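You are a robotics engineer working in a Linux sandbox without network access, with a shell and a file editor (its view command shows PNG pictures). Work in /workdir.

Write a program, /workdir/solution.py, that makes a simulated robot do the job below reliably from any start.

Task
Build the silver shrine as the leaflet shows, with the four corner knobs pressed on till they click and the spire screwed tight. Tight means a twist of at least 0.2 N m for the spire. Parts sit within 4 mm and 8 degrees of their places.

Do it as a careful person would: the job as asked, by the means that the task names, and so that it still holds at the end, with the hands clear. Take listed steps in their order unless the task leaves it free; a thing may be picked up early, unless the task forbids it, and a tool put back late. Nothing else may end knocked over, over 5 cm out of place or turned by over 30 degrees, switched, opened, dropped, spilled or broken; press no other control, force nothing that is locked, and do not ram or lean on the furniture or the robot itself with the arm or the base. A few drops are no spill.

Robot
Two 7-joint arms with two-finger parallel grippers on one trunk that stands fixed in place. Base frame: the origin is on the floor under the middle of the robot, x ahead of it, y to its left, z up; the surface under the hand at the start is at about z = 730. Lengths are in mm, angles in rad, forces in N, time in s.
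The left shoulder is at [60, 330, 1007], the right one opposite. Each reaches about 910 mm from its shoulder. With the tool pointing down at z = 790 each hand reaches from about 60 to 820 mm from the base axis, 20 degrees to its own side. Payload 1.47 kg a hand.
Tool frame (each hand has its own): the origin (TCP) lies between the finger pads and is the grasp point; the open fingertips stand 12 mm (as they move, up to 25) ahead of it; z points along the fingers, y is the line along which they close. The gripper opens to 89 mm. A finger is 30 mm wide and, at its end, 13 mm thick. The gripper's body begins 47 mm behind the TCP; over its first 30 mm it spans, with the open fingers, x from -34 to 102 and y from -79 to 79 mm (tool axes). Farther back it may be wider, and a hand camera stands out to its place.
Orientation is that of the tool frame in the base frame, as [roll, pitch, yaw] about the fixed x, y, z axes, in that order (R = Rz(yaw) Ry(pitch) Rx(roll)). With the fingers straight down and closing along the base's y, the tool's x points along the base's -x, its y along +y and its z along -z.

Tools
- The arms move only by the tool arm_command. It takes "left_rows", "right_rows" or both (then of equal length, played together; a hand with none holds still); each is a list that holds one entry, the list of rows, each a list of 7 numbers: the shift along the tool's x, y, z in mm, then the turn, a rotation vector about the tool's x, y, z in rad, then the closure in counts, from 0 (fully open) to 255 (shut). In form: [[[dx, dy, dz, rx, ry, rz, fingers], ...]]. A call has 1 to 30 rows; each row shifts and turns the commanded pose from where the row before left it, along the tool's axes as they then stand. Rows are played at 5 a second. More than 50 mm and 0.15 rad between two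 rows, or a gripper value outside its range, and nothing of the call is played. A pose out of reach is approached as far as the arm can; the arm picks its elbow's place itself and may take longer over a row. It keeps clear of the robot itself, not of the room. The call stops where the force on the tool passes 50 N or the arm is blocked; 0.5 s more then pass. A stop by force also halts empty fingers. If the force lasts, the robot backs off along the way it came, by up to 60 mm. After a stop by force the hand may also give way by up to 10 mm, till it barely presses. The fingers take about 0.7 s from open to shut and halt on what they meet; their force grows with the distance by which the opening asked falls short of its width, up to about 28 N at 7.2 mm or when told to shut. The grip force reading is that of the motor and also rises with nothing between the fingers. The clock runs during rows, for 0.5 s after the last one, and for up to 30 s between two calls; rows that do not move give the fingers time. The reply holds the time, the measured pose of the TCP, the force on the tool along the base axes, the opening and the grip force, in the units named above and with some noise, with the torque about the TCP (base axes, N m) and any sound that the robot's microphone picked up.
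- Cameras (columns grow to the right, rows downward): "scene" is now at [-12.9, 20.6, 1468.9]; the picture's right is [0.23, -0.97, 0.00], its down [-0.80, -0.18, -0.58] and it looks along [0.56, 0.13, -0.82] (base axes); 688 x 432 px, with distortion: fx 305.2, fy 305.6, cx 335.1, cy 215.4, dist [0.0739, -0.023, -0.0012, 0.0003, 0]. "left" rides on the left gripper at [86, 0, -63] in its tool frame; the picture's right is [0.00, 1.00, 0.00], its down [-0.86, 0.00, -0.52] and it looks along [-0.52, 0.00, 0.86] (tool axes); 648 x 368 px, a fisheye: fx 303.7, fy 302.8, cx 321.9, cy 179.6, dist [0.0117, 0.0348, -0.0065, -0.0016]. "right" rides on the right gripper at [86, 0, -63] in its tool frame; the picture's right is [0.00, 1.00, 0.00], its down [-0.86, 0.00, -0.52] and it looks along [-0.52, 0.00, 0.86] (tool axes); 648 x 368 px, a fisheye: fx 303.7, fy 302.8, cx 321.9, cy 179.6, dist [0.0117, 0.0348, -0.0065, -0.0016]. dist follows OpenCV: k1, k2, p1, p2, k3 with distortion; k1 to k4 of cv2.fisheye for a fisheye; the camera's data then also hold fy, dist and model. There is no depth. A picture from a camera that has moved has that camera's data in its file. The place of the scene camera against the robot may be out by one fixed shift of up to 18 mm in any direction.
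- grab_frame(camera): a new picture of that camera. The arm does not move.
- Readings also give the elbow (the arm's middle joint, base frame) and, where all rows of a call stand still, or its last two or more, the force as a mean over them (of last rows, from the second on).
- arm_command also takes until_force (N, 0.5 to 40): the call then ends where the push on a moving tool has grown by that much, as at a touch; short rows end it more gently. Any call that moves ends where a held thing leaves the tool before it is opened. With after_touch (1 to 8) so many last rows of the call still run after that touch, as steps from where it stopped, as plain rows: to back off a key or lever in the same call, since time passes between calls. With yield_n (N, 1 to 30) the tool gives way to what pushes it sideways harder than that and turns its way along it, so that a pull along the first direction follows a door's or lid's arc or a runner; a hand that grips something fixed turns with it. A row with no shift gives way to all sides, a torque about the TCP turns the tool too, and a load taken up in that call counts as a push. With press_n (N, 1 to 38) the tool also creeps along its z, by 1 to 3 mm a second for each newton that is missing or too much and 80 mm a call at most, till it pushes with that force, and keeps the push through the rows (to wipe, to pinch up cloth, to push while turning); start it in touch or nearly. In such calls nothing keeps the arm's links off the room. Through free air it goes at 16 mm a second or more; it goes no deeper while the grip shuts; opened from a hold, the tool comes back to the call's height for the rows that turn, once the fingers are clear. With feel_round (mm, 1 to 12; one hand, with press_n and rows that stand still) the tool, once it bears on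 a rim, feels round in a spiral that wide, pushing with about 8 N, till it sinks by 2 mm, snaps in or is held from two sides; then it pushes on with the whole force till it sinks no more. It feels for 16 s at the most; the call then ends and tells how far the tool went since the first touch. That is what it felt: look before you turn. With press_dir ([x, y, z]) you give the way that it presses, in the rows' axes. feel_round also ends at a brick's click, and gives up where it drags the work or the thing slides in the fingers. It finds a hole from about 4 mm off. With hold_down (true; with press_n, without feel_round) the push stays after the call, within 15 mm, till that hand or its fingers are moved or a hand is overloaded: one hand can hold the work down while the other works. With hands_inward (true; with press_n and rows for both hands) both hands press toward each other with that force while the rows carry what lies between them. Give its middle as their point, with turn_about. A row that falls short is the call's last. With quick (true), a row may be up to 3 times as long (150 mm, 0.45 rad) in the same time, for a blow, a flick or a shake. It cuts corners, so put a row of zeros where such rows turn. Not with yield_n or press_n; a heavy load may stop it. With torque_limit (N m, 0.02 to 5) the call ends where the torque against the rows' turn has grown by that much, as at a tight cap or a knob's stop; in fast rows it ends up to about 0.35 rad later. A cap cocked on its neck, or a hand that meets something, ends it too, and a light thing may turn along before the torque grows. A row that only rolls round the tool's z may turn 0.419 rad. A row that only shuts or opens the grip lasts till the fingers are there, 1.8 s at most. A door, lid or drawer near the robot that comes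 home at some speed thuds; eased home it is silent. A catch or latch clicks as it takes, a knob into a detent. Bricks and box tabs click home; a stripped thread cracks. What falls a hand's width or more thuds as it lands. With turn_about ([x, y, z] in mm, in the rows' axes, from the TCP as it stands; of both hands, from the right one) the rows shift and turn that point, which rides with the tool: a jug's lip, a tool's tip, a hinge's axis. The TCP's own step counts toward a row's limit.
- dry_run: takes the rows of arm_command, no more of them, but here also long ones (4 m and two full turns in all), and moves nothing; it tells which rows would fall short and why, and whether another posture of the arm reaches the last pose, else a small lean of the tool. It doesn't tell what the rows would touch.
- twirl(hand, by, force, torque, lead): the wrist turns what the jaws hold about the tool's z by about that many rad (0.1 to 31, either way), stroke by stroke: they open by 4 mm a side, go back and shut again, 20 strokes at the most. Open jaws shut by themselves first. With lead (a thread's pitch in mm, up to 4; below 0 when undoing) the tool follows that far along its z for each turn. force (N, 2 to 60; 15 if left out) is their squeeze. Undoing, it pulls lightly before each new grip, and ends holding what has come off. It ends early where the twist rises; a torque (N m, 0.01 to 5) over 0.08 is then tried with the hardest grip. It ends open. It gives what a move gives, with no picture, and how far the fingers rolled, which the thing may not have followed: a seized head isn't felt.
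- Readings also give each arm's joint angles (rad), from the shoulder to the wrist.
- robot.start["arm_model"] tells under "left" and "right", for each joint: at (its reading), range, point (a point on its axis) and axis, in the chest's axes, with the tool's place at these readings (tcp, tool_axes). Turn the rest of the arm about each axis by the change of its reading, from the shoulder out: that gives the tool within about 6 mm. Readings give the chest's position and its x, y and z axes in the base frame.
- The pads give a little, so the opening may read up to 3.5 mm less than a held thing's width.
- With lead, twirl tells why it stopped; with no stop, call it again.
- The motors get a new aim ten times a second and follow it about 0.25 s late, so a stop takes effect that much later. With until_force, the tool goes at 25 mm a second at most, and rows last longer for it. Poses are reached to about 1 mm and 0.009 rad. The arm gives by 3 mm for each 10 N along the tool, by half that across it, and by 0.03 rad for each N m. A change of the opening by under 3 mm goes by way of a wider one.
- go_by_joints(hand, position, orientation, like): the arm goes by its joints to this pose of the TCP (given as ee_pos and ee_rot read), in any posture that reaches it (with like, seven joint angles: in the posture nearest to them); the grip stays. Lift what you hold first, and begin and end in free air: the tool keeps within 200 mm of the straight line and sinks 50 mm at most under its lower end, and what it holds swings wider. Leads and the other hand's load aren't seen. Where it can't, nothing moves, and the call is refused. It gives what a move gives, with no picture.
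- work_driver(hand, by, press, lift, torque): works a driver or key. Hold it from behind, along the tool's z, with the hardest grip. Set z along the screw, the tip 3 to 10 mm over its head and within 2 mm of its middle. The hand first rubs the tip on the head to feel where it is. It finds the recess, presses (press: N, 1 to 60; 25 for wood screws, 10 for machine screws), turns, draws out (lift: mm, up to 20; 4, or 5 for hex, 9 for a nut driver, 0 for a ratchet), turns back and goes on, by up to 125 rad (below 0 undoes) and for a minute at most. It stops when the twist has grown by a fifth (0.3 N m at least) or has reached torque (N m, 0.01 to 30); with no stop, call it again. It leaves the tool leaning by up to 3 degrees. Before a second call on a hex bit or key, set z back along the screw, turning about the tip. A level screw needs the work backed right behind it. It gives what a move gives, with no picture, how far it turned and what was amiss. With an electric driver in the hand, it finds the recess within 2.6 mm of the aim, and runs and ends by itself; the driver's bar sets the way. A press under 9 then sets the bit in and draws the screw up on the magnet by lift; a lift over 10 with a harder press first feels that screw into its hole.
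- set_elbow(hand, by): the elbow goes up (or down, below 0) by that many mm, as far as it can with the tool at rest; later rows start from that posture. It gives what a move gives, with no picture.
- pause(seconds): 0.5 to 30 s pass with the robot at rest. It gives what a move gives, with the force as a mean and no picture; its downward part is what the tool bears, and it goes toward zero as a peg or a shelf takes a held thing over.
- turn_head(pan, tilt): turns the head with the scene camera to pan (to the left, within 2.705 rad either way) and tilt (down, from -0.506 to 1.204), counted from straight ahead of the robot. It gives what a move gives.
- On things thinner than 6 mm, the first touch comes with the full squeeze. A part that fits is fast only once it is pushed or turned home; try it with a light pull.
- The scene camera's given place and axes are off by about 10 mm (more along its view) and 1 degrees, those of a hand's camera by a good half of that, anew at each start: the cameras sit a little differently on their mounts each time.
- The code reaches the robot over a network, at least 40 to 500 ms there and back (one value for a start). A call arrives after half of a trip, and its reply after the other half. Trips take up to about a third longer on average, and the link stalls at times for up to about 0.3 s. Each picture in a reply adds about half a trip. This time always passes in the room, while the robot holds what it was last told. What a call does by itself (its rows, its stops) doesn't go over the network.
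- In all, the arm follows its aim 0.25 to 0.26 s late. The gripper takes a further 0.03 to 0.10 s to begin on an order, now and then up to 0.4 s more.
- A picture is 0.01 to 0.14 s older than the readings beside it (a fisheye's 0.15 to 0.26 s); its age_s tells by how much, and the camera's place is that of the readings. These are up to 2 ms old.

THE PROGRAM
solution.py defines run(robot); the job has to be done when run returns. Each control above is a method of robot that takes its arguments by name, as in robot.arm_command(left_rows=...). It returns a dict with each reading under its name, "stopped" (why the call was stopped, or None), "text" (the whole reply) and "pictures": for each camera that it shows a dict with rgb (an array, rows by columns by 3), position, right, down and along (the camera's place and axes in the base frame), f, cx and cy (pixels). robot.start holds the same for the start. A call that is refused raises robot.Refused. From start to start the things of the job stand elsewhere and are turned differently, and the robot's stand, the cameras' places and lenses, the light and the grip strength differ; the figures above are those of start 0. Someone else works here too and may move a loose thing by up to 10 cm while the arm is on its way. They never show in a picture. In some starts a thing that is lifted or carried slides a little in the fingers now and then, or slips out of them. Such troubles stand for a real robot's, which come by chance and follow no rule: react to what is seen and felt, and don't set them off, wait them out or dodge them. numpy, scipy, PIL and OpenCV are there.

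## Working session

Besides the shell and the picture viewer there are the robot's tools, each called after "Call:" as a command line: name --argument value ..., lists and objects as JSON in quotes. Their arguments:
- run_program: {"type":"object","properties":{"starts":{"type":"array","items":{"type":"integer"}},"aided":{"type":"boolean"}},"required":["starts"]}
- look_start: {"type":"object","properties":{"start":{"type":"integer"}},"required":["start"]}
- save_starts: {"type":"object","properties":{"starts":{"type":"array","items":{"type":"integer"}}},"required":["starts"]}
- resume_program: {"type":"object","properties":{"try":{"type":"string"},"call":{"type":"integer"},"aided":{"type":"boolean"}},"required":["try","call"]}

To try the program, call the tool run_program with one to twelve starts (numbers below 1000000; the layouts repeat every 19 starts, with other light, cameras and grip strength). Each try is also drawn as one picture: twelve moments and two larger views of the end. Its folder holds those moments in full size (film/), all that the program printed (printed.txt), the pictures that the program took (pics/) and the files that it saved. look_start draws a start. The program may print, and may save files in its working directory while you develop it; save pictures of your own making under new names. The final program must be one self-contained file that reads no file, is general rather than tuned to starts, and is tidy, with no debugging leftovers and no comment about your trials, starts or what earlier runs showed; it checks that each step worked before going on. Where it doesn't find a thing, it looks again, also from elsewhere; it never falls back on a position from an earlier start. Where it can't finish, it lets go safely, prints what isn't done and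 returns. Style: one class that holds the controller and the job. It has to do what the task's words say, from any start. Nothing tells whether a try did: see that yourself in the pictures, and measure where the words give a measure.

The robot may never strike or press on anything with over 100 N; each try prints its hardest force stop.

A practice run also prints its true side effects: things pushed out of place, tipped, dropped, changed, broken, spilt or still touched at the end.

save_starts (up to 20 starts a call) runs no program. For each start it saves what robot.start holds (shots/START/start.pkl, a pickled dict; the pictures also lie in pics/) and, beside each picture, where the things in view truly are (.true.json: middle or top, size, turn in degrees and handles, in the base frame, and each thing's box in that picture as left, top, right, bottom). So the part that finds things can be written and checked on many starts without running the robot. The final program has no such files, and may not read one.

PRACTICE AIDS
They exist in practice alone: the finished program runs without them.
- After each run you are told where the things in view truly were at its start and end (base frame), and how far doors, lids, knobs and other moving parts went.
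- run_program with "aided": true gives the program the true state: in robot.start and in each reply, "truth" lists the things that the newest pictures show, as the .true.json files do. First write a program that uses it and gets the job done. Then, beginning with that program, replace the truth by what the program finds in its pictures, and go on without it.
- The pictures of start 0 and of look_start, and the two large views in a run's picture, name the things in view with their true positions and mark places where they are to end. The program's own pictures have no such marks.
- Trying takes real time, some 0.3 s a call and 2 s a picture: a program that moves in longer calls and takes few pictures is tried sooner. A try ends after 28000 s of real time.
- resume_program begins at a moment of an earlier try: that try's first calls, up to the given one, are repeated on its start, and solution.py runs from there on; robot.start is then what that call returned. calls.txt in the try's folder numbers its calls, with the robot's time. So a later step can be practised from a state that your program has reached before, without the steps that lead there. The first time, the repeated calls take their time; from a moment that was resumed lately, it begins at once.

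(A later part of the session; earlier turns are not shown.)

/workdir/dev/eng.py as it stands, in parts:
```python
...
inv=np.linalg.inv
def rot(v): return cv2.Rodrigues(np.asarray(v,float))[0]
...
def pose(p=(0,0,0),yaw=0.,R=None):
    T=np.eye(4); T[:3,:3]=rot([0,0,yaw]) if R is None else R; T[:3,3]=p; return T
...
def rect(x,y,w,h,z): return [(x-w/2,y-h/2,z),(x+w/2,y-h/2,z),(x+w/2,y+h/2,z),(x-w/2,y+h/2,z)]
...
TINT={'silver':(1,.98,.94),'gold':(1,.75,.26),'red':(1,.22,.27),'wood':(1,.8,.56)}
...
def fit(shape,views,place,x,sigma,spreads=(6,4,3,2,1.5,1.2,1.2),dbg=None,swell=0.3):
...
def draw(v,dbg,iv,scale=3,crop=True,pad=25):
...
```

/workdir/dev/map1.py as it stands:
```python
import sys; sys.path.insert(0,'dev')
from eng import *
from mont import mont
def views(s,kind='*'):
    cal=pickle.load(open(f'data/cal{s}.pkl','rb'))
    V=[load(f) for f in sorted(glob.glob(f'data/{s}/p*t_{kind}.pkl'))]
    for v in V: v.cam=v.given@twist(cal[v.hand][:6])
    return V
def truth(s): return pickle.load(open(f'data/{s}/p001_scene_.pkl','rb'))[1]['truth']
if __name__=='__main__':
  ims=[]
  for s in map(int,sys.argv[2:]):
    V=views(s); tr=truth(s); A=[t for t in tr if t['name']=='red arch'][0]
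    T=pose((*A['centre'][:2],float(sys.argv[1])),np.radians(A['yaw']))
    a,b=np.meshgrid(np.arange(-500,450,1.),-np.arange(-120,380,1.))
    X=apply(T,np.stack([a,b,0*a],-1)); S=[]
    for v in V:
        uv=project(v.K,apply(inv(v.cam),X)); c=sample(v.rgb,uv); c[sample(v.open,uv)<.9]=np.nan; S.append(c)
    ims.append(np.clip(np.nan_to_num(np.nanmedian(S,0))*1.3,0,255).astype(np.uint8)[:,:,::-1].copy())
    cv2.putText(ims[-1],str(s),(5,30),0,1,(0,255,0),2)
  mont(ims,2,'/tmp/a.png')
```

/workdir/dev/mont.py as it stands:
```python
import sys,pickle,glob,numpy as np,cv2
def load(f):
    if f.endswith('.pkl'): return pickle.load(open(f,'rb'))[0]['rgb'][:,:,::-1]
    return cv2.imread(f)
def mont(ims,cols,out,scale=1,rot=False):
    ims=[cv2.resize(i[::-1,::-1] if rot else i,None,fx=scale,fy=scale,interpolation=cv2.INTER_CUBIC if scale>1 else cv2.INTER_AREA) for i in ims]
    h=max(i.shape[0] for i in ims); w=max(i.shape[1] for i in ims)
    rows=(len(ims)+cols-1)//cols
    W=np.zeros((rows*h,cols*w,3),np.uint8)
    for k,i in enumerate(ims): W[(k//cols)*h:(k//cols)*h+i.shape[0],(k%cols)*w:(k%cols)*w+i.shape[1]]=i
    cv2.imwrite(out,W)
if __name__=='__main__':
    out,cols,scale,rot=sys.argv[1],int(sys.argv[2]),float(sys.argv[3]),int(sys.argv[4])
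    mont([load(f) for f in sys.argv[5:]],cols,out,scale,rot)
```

View /tmp/b.png

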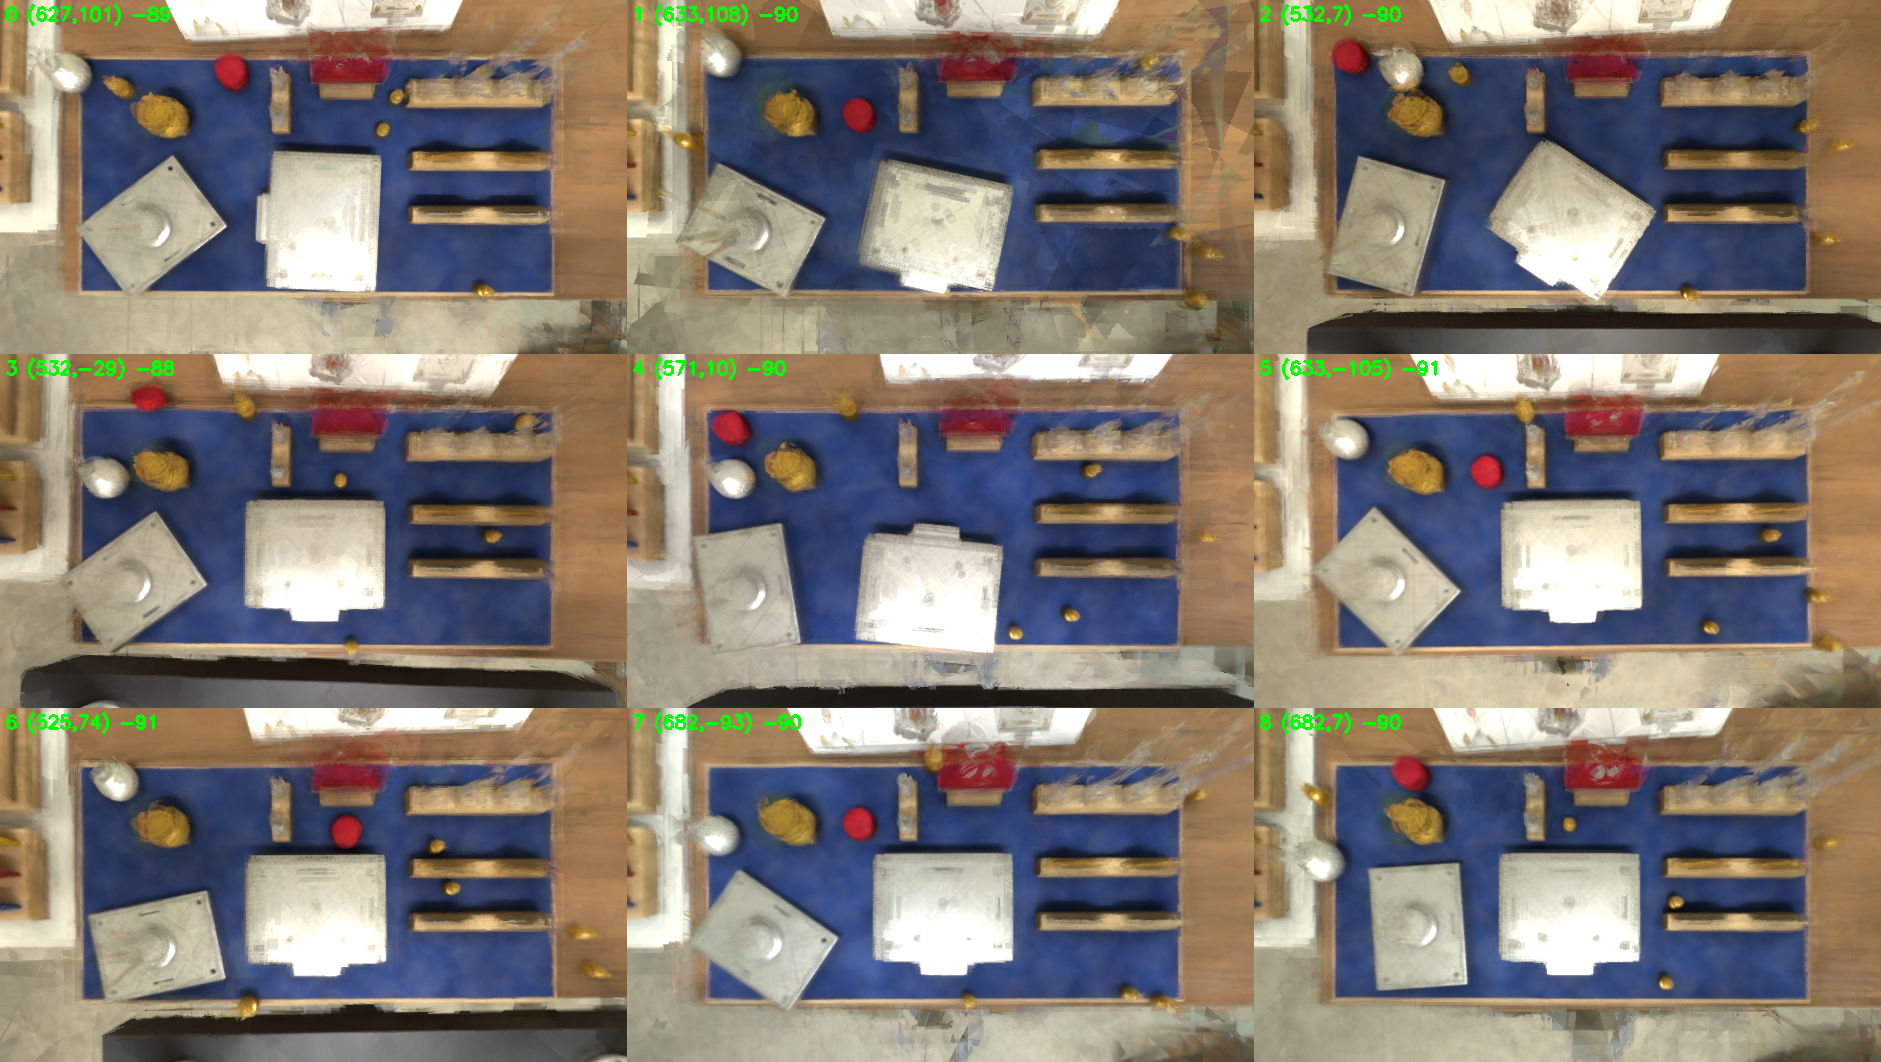

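View /tmp/a.png

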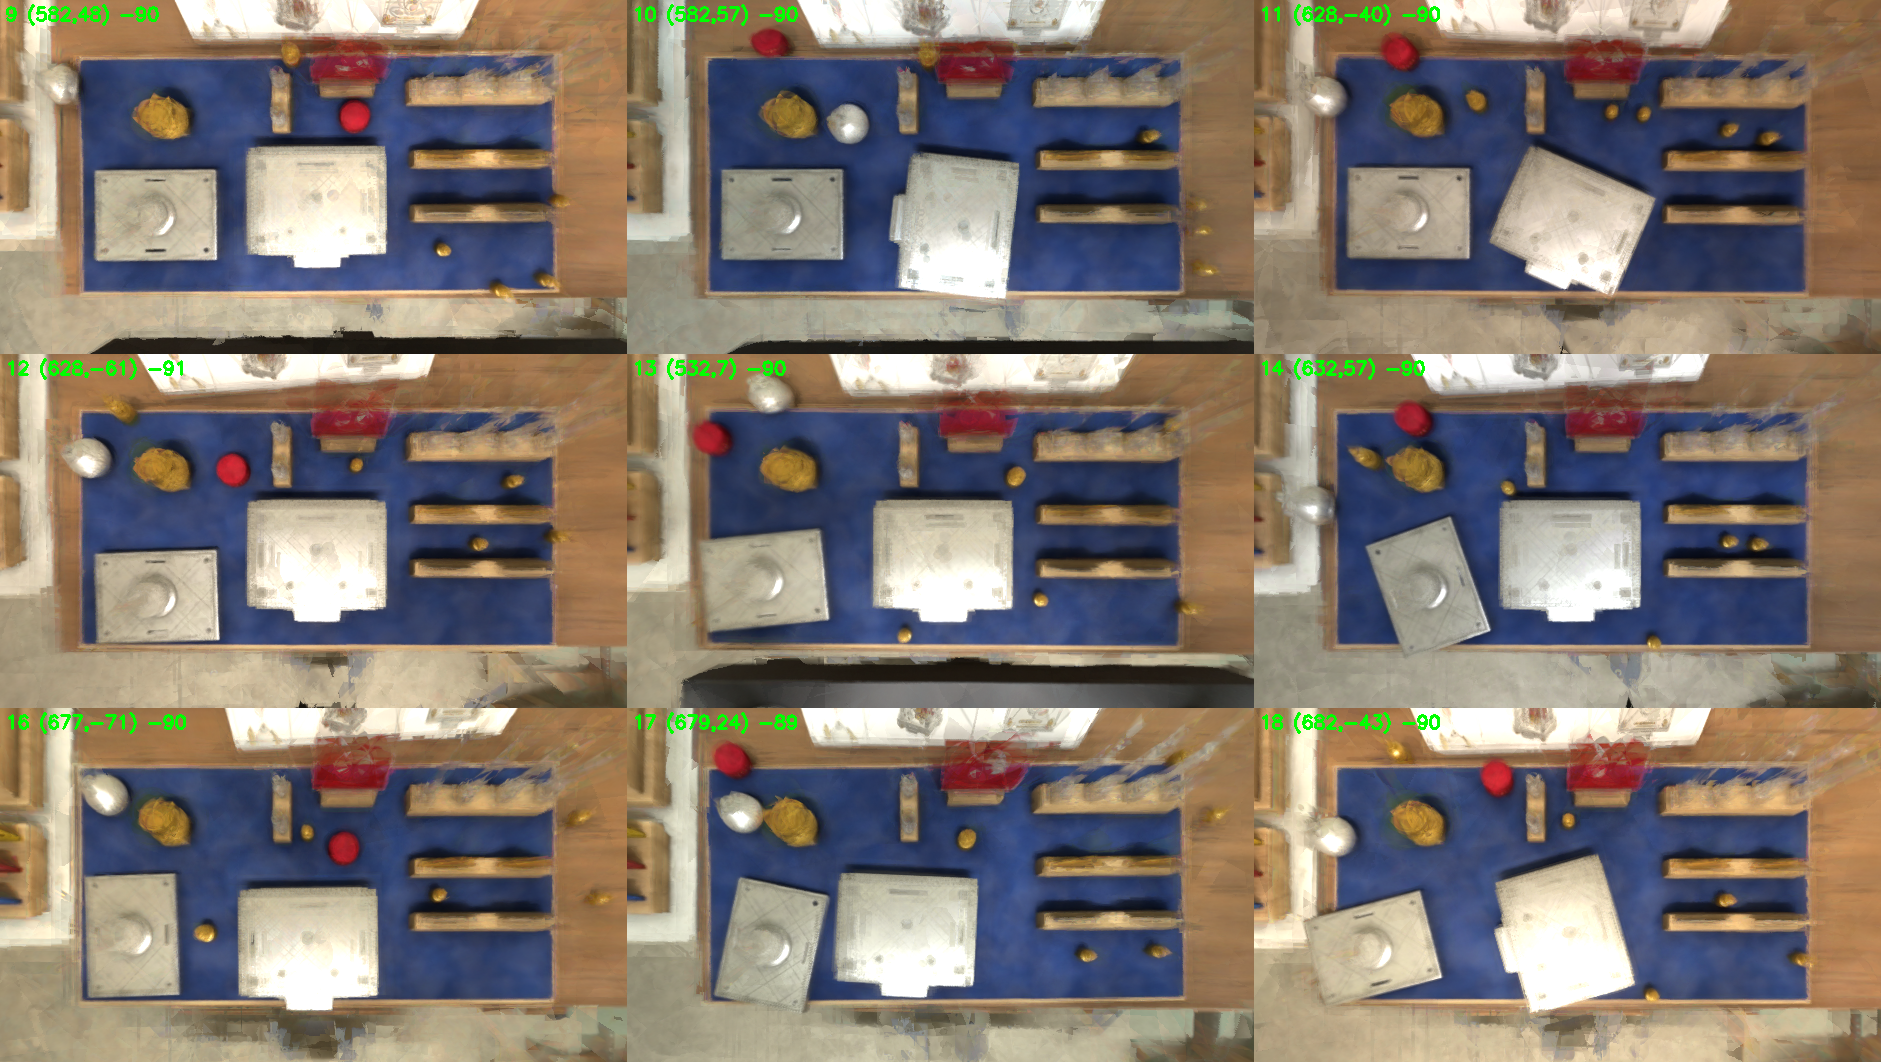

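```bash
cd /workdir; python3 dev/mont.py /tmp/a.png 3 1 0 data/12/p00[2-7]*.pkl data/12/p01[2-7]*.pkl; head -30 runs/009_start15/calls.txt | cut -c1-200; tail -3 runs/009_start15/calls.txt | cut -c1-200; python3 - <<'E'
import pickle
P,r,st=pickle.load(open('data/12/p001_scene_.pkl','rb'))
for t in r['truth']: print(t)
print({k:v for k,v in st.items() if k not in('truth',)})
E
```

```text
1 6.2 s go_by_joints
2 8.4 s go_by_joints
3 11.5 s go_by_joints
4 13.7 s arm_command
5 14.5 s arm_command
6 16.1 s arm_command
7 17.0 s arm_command
8 17.9 s arm_command
9 18.7 s arm_command
10 18.8 s grab_frame
11 21.6 s arm_command
12 22.5 s arm_command
13 23.4 s arm_command
14 24.2 s arm_command
15 25.4 s arm_command
16 26.3 s arm_command
17 26.4 s grab_frame
18 28.1 s arm_command
19 29.8 s arm_command
20 30.8 s arm_command
21 30.9 s grab_frame
22 33.0 s go_by_joints
23 34.5 s arm_command
24 35.9 s arm_command
25 36.8 s arm_command
26 37.6 s arm_command
27 39.2 s arm_command
28 40.1 s arm_command
29 41.2 s arm_command
30 41.3 s grab_frame
375 482.4 s arm_command
376 482.6 s grab_frame
377 485.5 s arm_command
{'name': 'shrine platform', 'centre': [448.0, -13.0, 763.0], 'size': [190.0, 172.0, 36.0], 'yaw': -91.0, 'tilt': 0, 'foot_top_z': [745.0, 781.0]}
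{'name': 'pillar', 'centre': [616.0, -171.0, 820.0], 'size': [19.0, 19.0, 140.0], 'yaw': -91.0, 'tilt': 0, 'foot_top_z': [750.0, 890.0]}
{'name': 'pillar', 'centre': [615.0, -226.0, 820.0], 'size': [19.0, 19.0, 140.0], 'yaw': -91.0, 'tilt': 0, 'foot_top_z': [750.0, 890.0]}
{'name': 'pillar', 'centre': [615.0, -281.0, 820.0], 'size': [19.0, 19.0, 140.0], 'yaw': -91.0, 'tilt': 0, 'foot_top_z': [750.0, 890.0]}
{'name': 'pillar', 'centre': [614.0, -336.0, 820.0], 'size': [19.0, 19.0, 140.0], 'yaw': -91.0, 'tilt': 0, 'foot_top_z': [750.0, 890.0]}
{'name': 'railing', 'centre': [436.0, -198.0, 772.0], 'size': [78.0, 4.0, 44.0], 'yaw': -91.0, 'tilt': 0, 'foot_top_z': [750.0, 794.0]}
{'name': 'railing', 'centre': [434.0, -308.0, 772.0], 'size': [78.0, 4.0, 44.0], 'yaw': -91.0, 'tilt': 0, 'foot_top_z': [750.0, 794.0]}
{'name': 'red arch', 'centre': [628.0, -61.0, 802.0], 'size': [104.0, 4.0, 105.0], 'yaw': -91.0, 'tilt': 0, 'foot_top_z': [750.0, 855.0]}
{'name': 'lotus seat', 'centre': [582.0, 200.0, 768.0], 'size': [56.0, 56.0, 38.0], 'yaw': -91.0, 'tilt': 0, 'foot_top_z': [749.0, 787.0]}
{'name': 'velvet cushion', 'centre': [586.0, 110.0, 754.0], 'size': [45.0, 45.0, 18.0], 'yaw': -91.0, 'tilt': 0, 'foot_top_z': [745.0, 763.0]}
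{'name': 'little vase', 'centre': [577.0, 37.0, 769.0], 'size': [22.0, 22.0, 41.0], 'yaw': -91.0, 'tilt': 0, 'foot_top_z': [749.0, 790.0]}
{'name': 'little vase', 'centre': [631.0, 36.0, 769.0], 'size': [22.0, 22.0, 41.0], 'yaw': -91.0, 'tilt': 0, 'foot_top_z': [749.0, 790.0]}
{'name': 'canopy', 'centre': [399.0, 226.0, 788.0], 'size': [180.0, 134.0, 86.0], 'yaw': -89.0, 'tilt': 0, 'foot_top_z': [745.0, 830.0]}
{'name': 'shrine dome', 'centre': [606.0, 321.0, 766.0], 'size': [56.0, 56.0, 42.0], 'yaw': -15.0, 'tilt': 0, 'foot_top_z': [745.0, 787.0]}
{'name': 'gable', 'centre': [516.0, -199.0, 778.0], 'size': [80.0, 4.0, 48.0], 'yaw': -91.0, 'tilt': 0, 'foot_top_z': [753.0, 802.0]}
{'name': 'gable', 'centre': [514.0, -309.0, 778.0], 'size': [80.0, 4.0, 48.0], 'yaw': -91.0, 'tilt': 0, 'foot_top_z': [753.0, 802.0]}
{'stopped': None, 'text': 't: 5.2\nleft_ee_pos: [329.9, 499.6, 1080.2]\nleft_ee_rot: [-3.14, -0.004, -1.569]\nleft_force: [-0.3, -0.7, 0.4]\nleft_moment: [0.0, -0.01, 0.02]\nleft_width: 88.6\nleft_grasp_force: 0.0\nleft_joint angles: [-0.55, -0.539, -0.01, 2.215, -0.002, 1.468, -2.129]\nleft_elbow: [-30.0, 276.4, 1285.7]\nright_ee_pos: [329.9, -500.7, 1079.8]\nright_ee_rot: [-3.138, -0.002, 1.572]\nright_force: [-0.5, 1.4, -0.1]\nright_moment: [-0.03, -0.02, 0.0]\nright_width: 89.1\nright_grasp_force: 0.1\nright_joint angles: [-0.552, -0.536, -0.009, 2.211, -0.005, 1.47, -2.131]\nright_elbow: [-29.2, -275.7, 1284.8]\nchest position: [-0.0, -0.0, 1007.1]\nchest axes: [[1.0, -0.0001, 0.0], [0.0001, 1.0, 0.0], [0.0, 0.0, 1.0]]\nhead pan, tilt: [-0.133, 0.956]', 't': 5.2, 'left_ee_pos': [329.9, 499.6, 1080.2], 'left_ee_rot': [-3.14, -0.004, -1.569], 'left_force': [-0.3, -0.7, 0.4], 'left_moment': [0.0, -0.01, 0.02], 'left_width': 88.6, 'left_grasp_force': 0.0, 'left_joint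 angles': [-0.55, -0.539, -0.01, 2.215, -0.002, 1.468, -2.129], 'left_elbow': [-30.0, 276.4, 1285.7], 'right_ee_pos': [329.9, -500.7, 1079.8], 'right_ee_rot': [-3.138, -0.002, 1.572], 'right_force': [-0.5, 1.4, -0.1], 'right_moment': [-0.03, -0.02, 0.0], 'right_width': 89.1, 'right_grasp_force': 0.1, 'right_joint angles': [-0.552, -0.536, -0.009, 2.211, -0.005, 1.47, -2.131], 'right_elbow': [-29.2, -275.7, 1284.8], 'chest position': [-0.0, -0.0, 1007.1], 'chest axes': [[1.0, -0.0001, 0.0], [0.0001, 1.0, 0.0], [0.0, 0.0, 1.0]], 'head pan, tilt': [-0.133, 0.956]}
```

View /tmp/a.png

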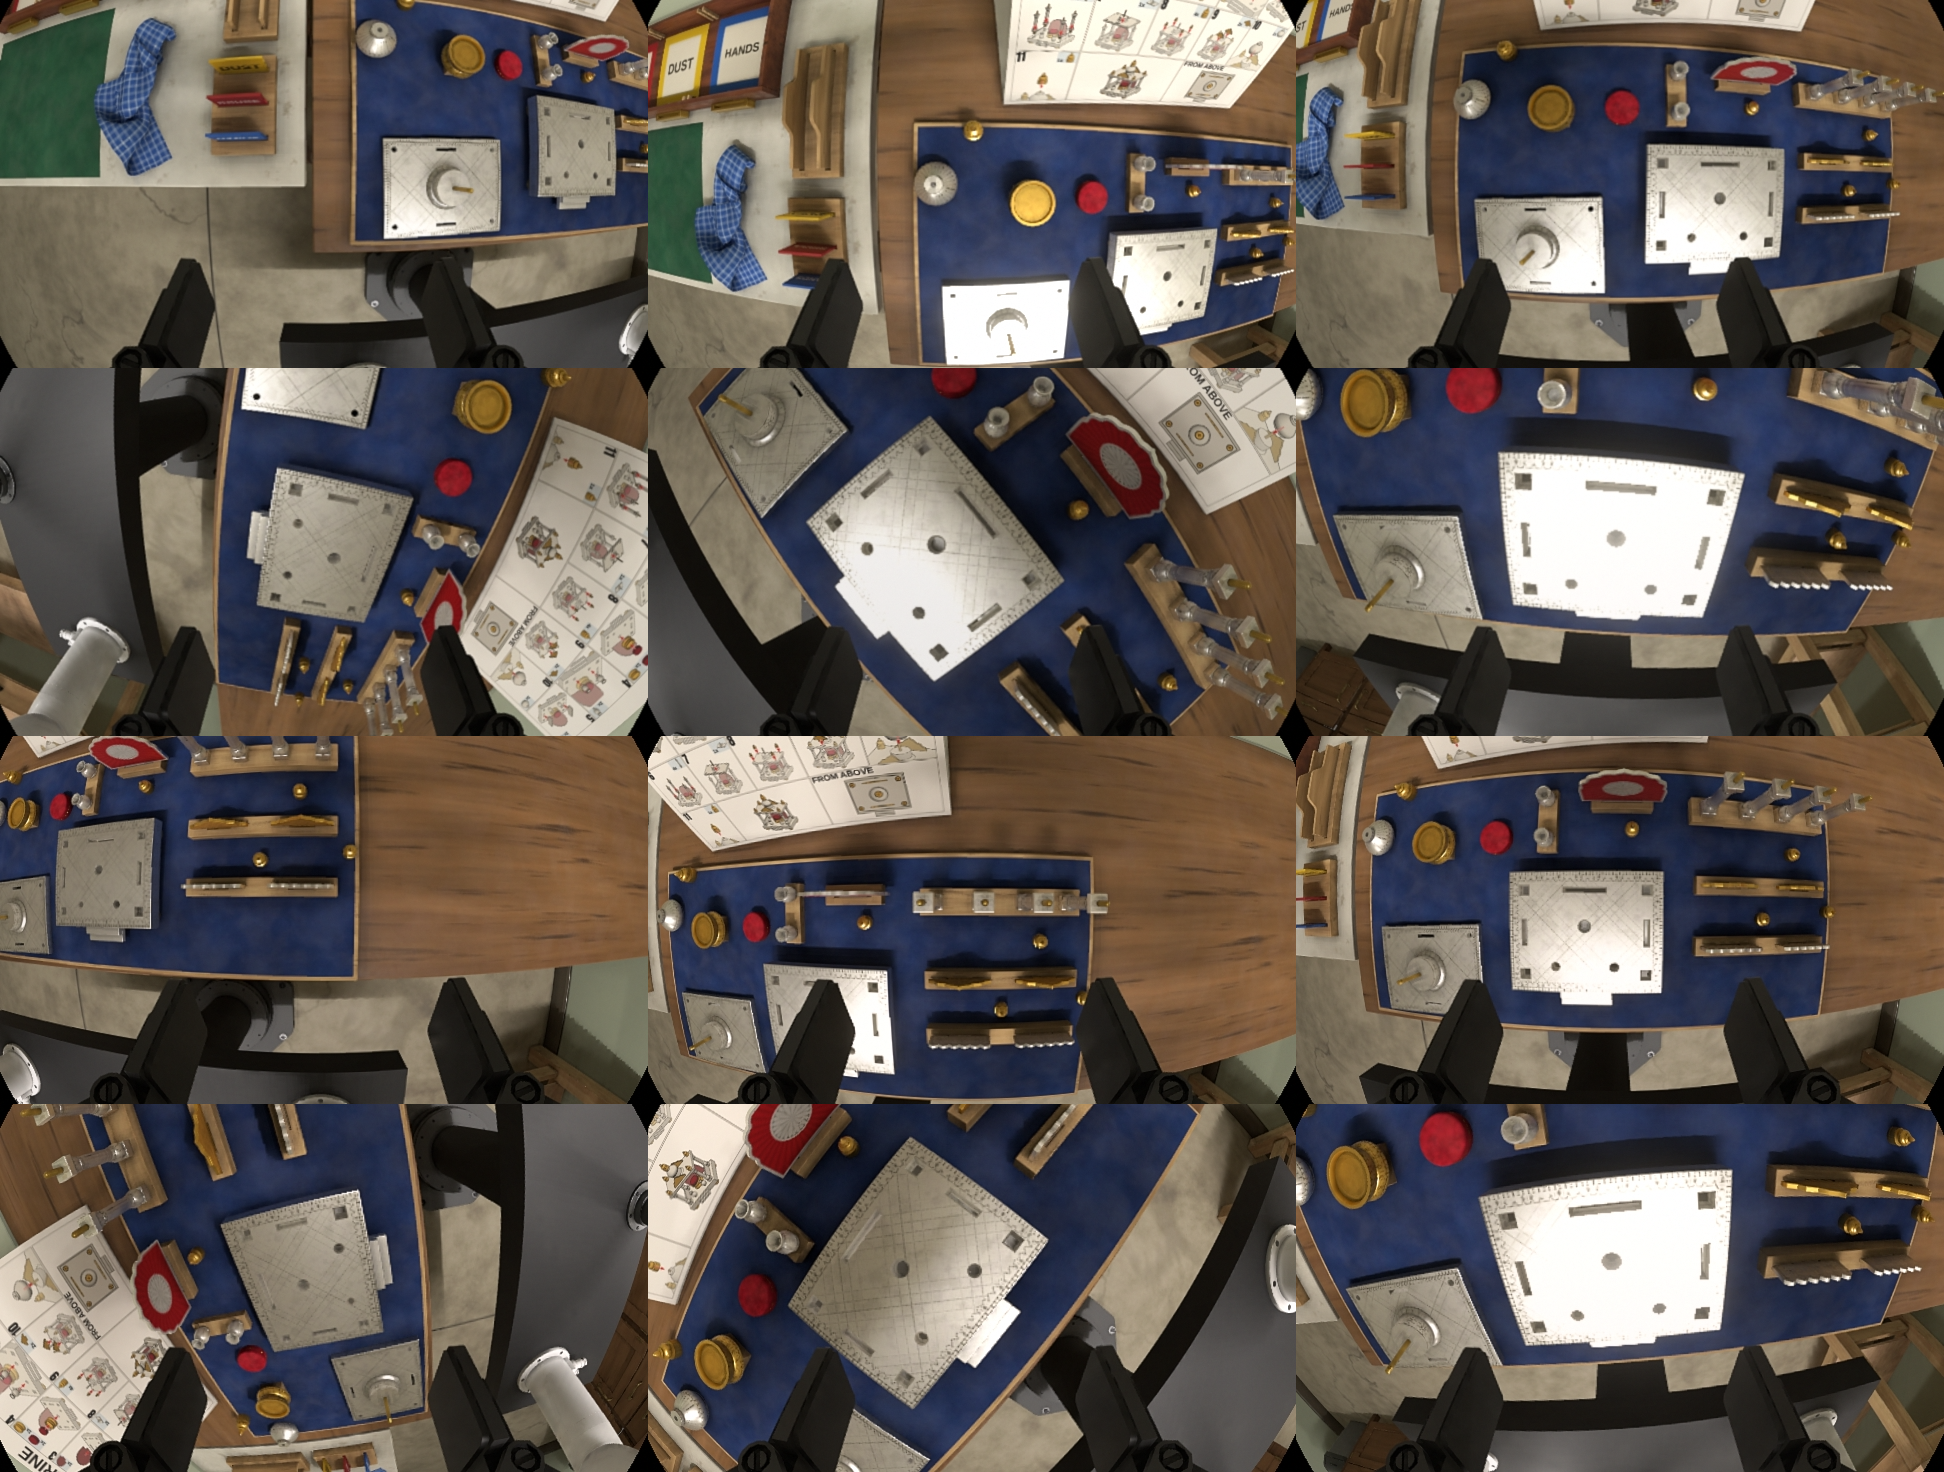

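```bash
cd /workdir; cat > dev/lf.py <<'E'
import sys; sys.path.insert(0,'dev')
from map1 import *
import eng
eng.TINT['blue']=(.5,.62,1)
for s in (12,0,7,15):
    V=views(s); tr=truth(s); A=[t for t in tr if t['name']=='red arch'][0]
    T=pose((*A['centre'][:2],730),np.radians(A['yaw']))
    # leaflet
    best=None
    for x0 in (-80,-40,0):
      for y0 in (70,90):
        B=[('silver',[np.array([(-215,0,0),(215,0,0),(215,0,290),(-215,0,290.)])])]
        pl=lambda x,v:inv(v.cam)@T@pose((x[0],x[1],0),x[2])@pose(R=rot([-x[3],0,0]))@np.diag([x[4],1,x[5],1])
        dbg={}; f=fit(B,V,pl,[x0,y0,0,.3,1,1],[30,20,.1,.1,.1,.1],(20,14,10,7,5,3,2,1.5,1.2),dbg)
        if best is None or f.score>best[0].score: best=f,dbg
    f,dbg=best; print(s,'leaflet',f.x*[1,1,57.3,57.3,430,290],f.score)
    if s==12: mont([draw(v,dbg,i,1,False) for i,v in enumerate(V)][:12],3,'/tmp/a.png')
    B=[('blue',[np.array(rect(0,0,720,350,0.))])]
    pl=lambda x,v:inv(v.cam)@T@pose((x[0],x[1],15+x[5]),x[2])@np.diag([x[3],x[4],1,1])
    f=fit(B,V,pl,[-45,-130,0,1,1,0],[10,10,.02,.02,.03,3],(10,7,5,3,2,1.5,1.2)); print('  mat',f.x*[1,1,57.3,720,350,1],f.score)
E
python3 dev/lf.py
```

```text
12 leaflet [-81.31  99.01   3.74  27.92 423.86 290.01] 0.4581793967856897
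  mat [ -44.3  -129.96   -0.01  727.5   357.69   -0.53] 0.4041439984021868
0 leaflet [-46.08  95.58   1.63  29.04 424.53 290.02] 0.44730957433186236
  mat [ -46.21 -131.18   -0.13  727.22  356.93   -0.15] 0.4137284456115584
7 leaflet [-46.45  86.46   1.88  28.33 424.52 289.99] 0.3403314011113159
  mat [ -45.58 -129.77    0.22  727.89  358.22   -0.92] 0.32292638108951194
15 leaflet [-103.33   82.62   -0.82   29.61  424.24  288.32] 0.3964030861392494
  mat [ -44.43 -131.15    0.28  728.12  357.69   -0.57] 0.430465913264867
```

View /tmp/a.png

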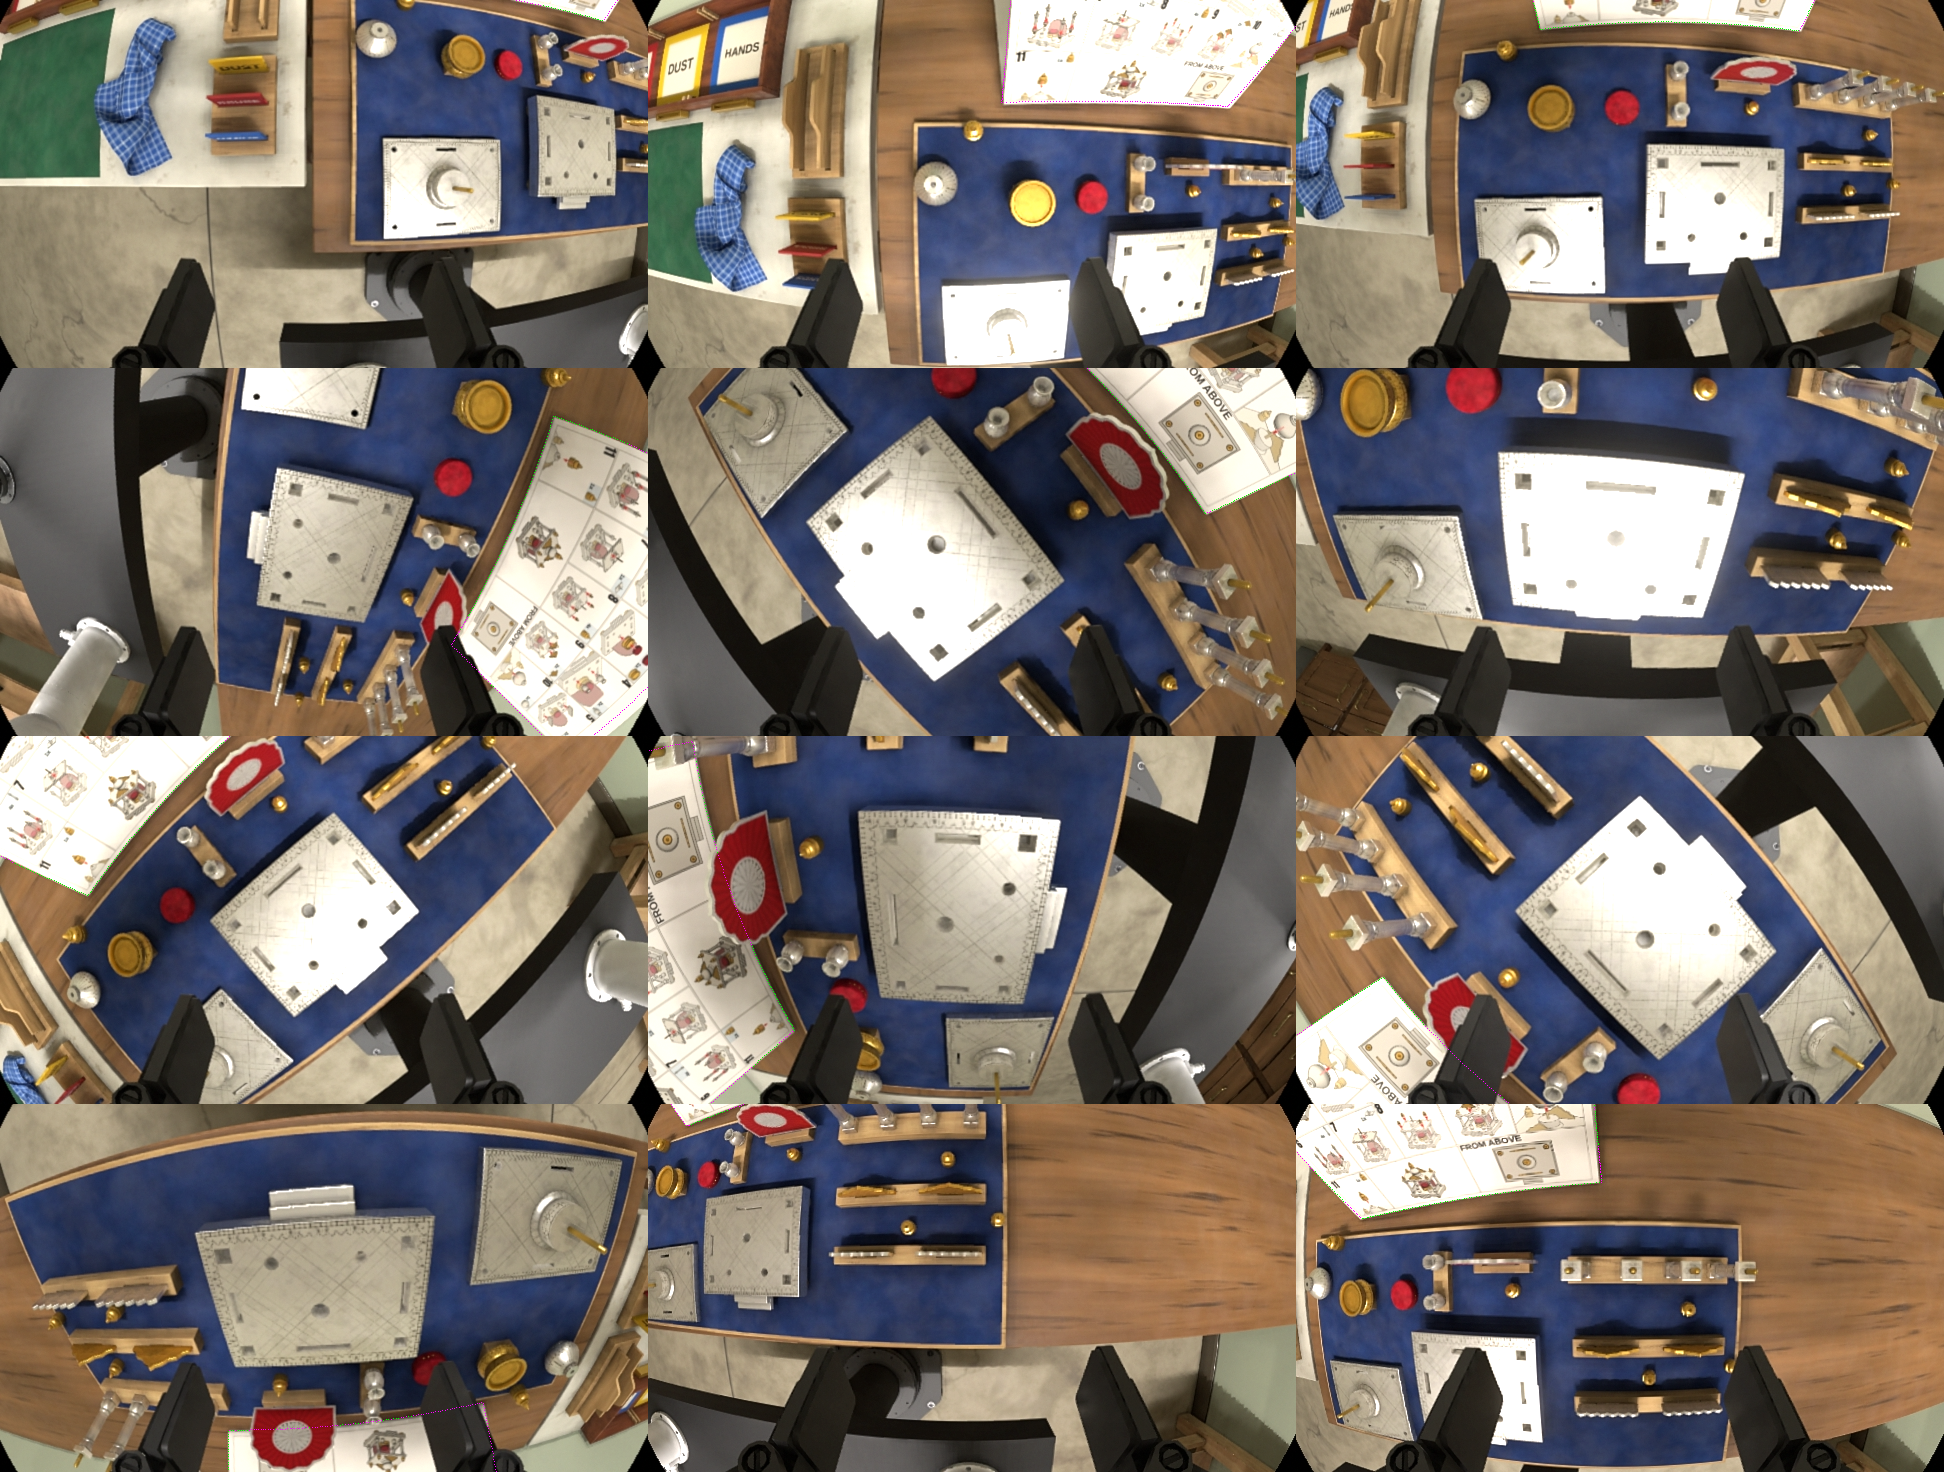

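```bash
cd /workdir; python3 - <<'E'
import pickle,numpy as np
np.set_printoptions(linewidth=200,suppress=True,precision=1)
for s in list(range(19))+['e1']:
    c=pickle.load(open(f'data/cal{s}.pkl','rb'))
    print(s,*[c[h]*([1,1,1,1e3,1e3,1e3,1,1,1,1e3][:len(c[h])]) for h in c])
E
python3 dev/mont.py /tmp/a.png 3 1 0 runs/009_start15/p00[134]*.pkl runs/009_start15/p02[689]*.pkl runs/009_start15/p05[245]*.pkl runs/011_start15/p00[8]*.pkl runs/011_start15/p01[01]*.pkl
```

```text
0 [ -4.4   2.8   7.7 -18.2  -0.4   1.2   0.4  -0.2  -0.5   9.7] [ 5.8 -1.3  1.8 -0.8 -5.  -0.3 -0.2  0.2 -0.7  9.5]
1 [-7.8 -7.4 -3.5 -7.9  8.3 -5.9  0.4  0.6 -0.5 -4.4] [-4.2  8.5 -8.6  1.9  9.7  5.9 -0.1 -0.  -0.4 -3.8]
2 [  8.9  -2.7  -1.4 -10.1  -8.8   3.5  -0.6   0.7  -0.5  -7.5] [  1.2   3.1   5.5 -10.3  -0.7  -4.5  -0.1   0.2  -1.1  -6.8]
3 [ 1.  -6.6  2.5 -3.4  6.4 -3.3 -0.7 -0.2  0.1 -2.3] [ 2.6 -3.5 -4.  -2.9  0.3 -2.8  0.   0.2 -1.1 -9.2]
4 [-0.6  0.   8.3 -0.7  6.6 -1.4  0.1 -0.2 -0.7  5.8] [ 4.9 -2.2 -0.1 -4.6 -4.2  2.4  0.3 -0.9 -0.7  2.5]
5 [ -1.5  -1.6  -7.2 -10.6   6.6  -1.2  -0.5  -0.7  -0.2  12.9] [-7.3 -1.2 -5.7  6.1  2.8 -2.2 -0.1 -0.1 -0.7 10.1]
6 [-5.4  0.6 13.   1.3  3.9  0.9 -0.  -1.3 -0.9  4.7] [ 1.4 -2.  -1.3  2.5  7.   3.8  0.4 -0.5 -0.8  5.8]
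7 [ 1.8  1.5  8.4  8.5  7.6 -1.9 -0.1 -0.5 -0.1  6. ] [ 1.5  0.1 -1.8  4.6  3.3  3.1 -0.2  0.6 -1.1 -0.5]
8 [ 0.   2.6 -5.2 -6.9 -3.1  5.8 -1.   0.6 -0.1 -1.1] [-2.6  4.1 -2.5  2.2 10.4  0.  -0.2  0.4 -0.3 -4.2]
9 [-0.6 -4.2 -9.2 10.3  9.2 -0.5 -0.8  0.  -0.1  7. ] [-2.  -0.3  1.5 -1.6  5.7  7.7 -0.1 -0.1 -0.7  7.2]
10 [ 5.   1.  -1.7 -8.4  3.8 -0.8  0.3 -0.5 -0.3 -1.6] [ 2.1  4.7 -9.6  0.7 12.8  8.1  0.2  0.2 -0.6 -4.3]
11 [ 0.9  7.1 -7.4 -0.1  6.  -4.8 -0.1 -0.9 -0.6  7.6] [ -2.5  -4.3  -2.8 -13.5  -8.7  12.9  -0.3  -0.1  -0.8   3.3]
12 [ 1.2 -6.4 -6.1  8.4  7.7  9.   0.8 -0.5 -1.  -1.2] [ 1.9  0.7  2.1 -4.5  6.  11.6  0.3  0.  -0.7 -1.1]
13 [-3.8 -1.   5.5  4.9  0.2 -3.1  0.  -0.2 -0.7 -2.1] [  0.8   1.3 -12.5  -4.5   1.5   7.3   0.1   0.3  -0.2  -8. ]
14 [  1.8   1.2  -0.6 -10.1  -4.1  15.4   0.9  -0.7  -0.5  -1.6] [  4.7   1.    4.4  12.6   6.9 -14.    0.4   0.1  -0.8   0.5]
15 [-3.  -1.3  9.9 -6.3 -1.8  5.  -1.   0.2 -0.3  4.1] [ 5.9 -1.5 -7.2 -5.6 -6.4  2.9 -0.2  0.  -0.9  5. ]
16 [  6.2  -1.8 -14.5 -12.4  12.7  -3.6   0.2   0.9  -0.5  -5. ] [ 3.   0.1 -3.7 14.6  3.5 -4.4  0.3 -0.  -0.9 -8.4]
17 [-3.2 -2.3 -3.2 -9.2  1.4 -7.8 -0.1  1.1 -0.3  9. ] [ 1.1 -2.8  1.6 -0.7  5.3 -6.6  0.4  0.5 -0.9  7. ]
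18 [-0.1 -4.1 -1.5 -2.9  1.5 -4.2  0.8  0.2 -0.4 -1.9] [ 2.  -9.9 -5.3 -0.5 -6.5  8.1  0.5  0.7 -0.6 -2. ]
e1 [-3.  -1.  10.4 -5.1 -1.7  3.6 -1.1  0.2 -0.6  6.1] [ 5.8 -2.2 -6.7 -7.2 -5.9  2.  -0.2  0.  -1.4  6.3]
```

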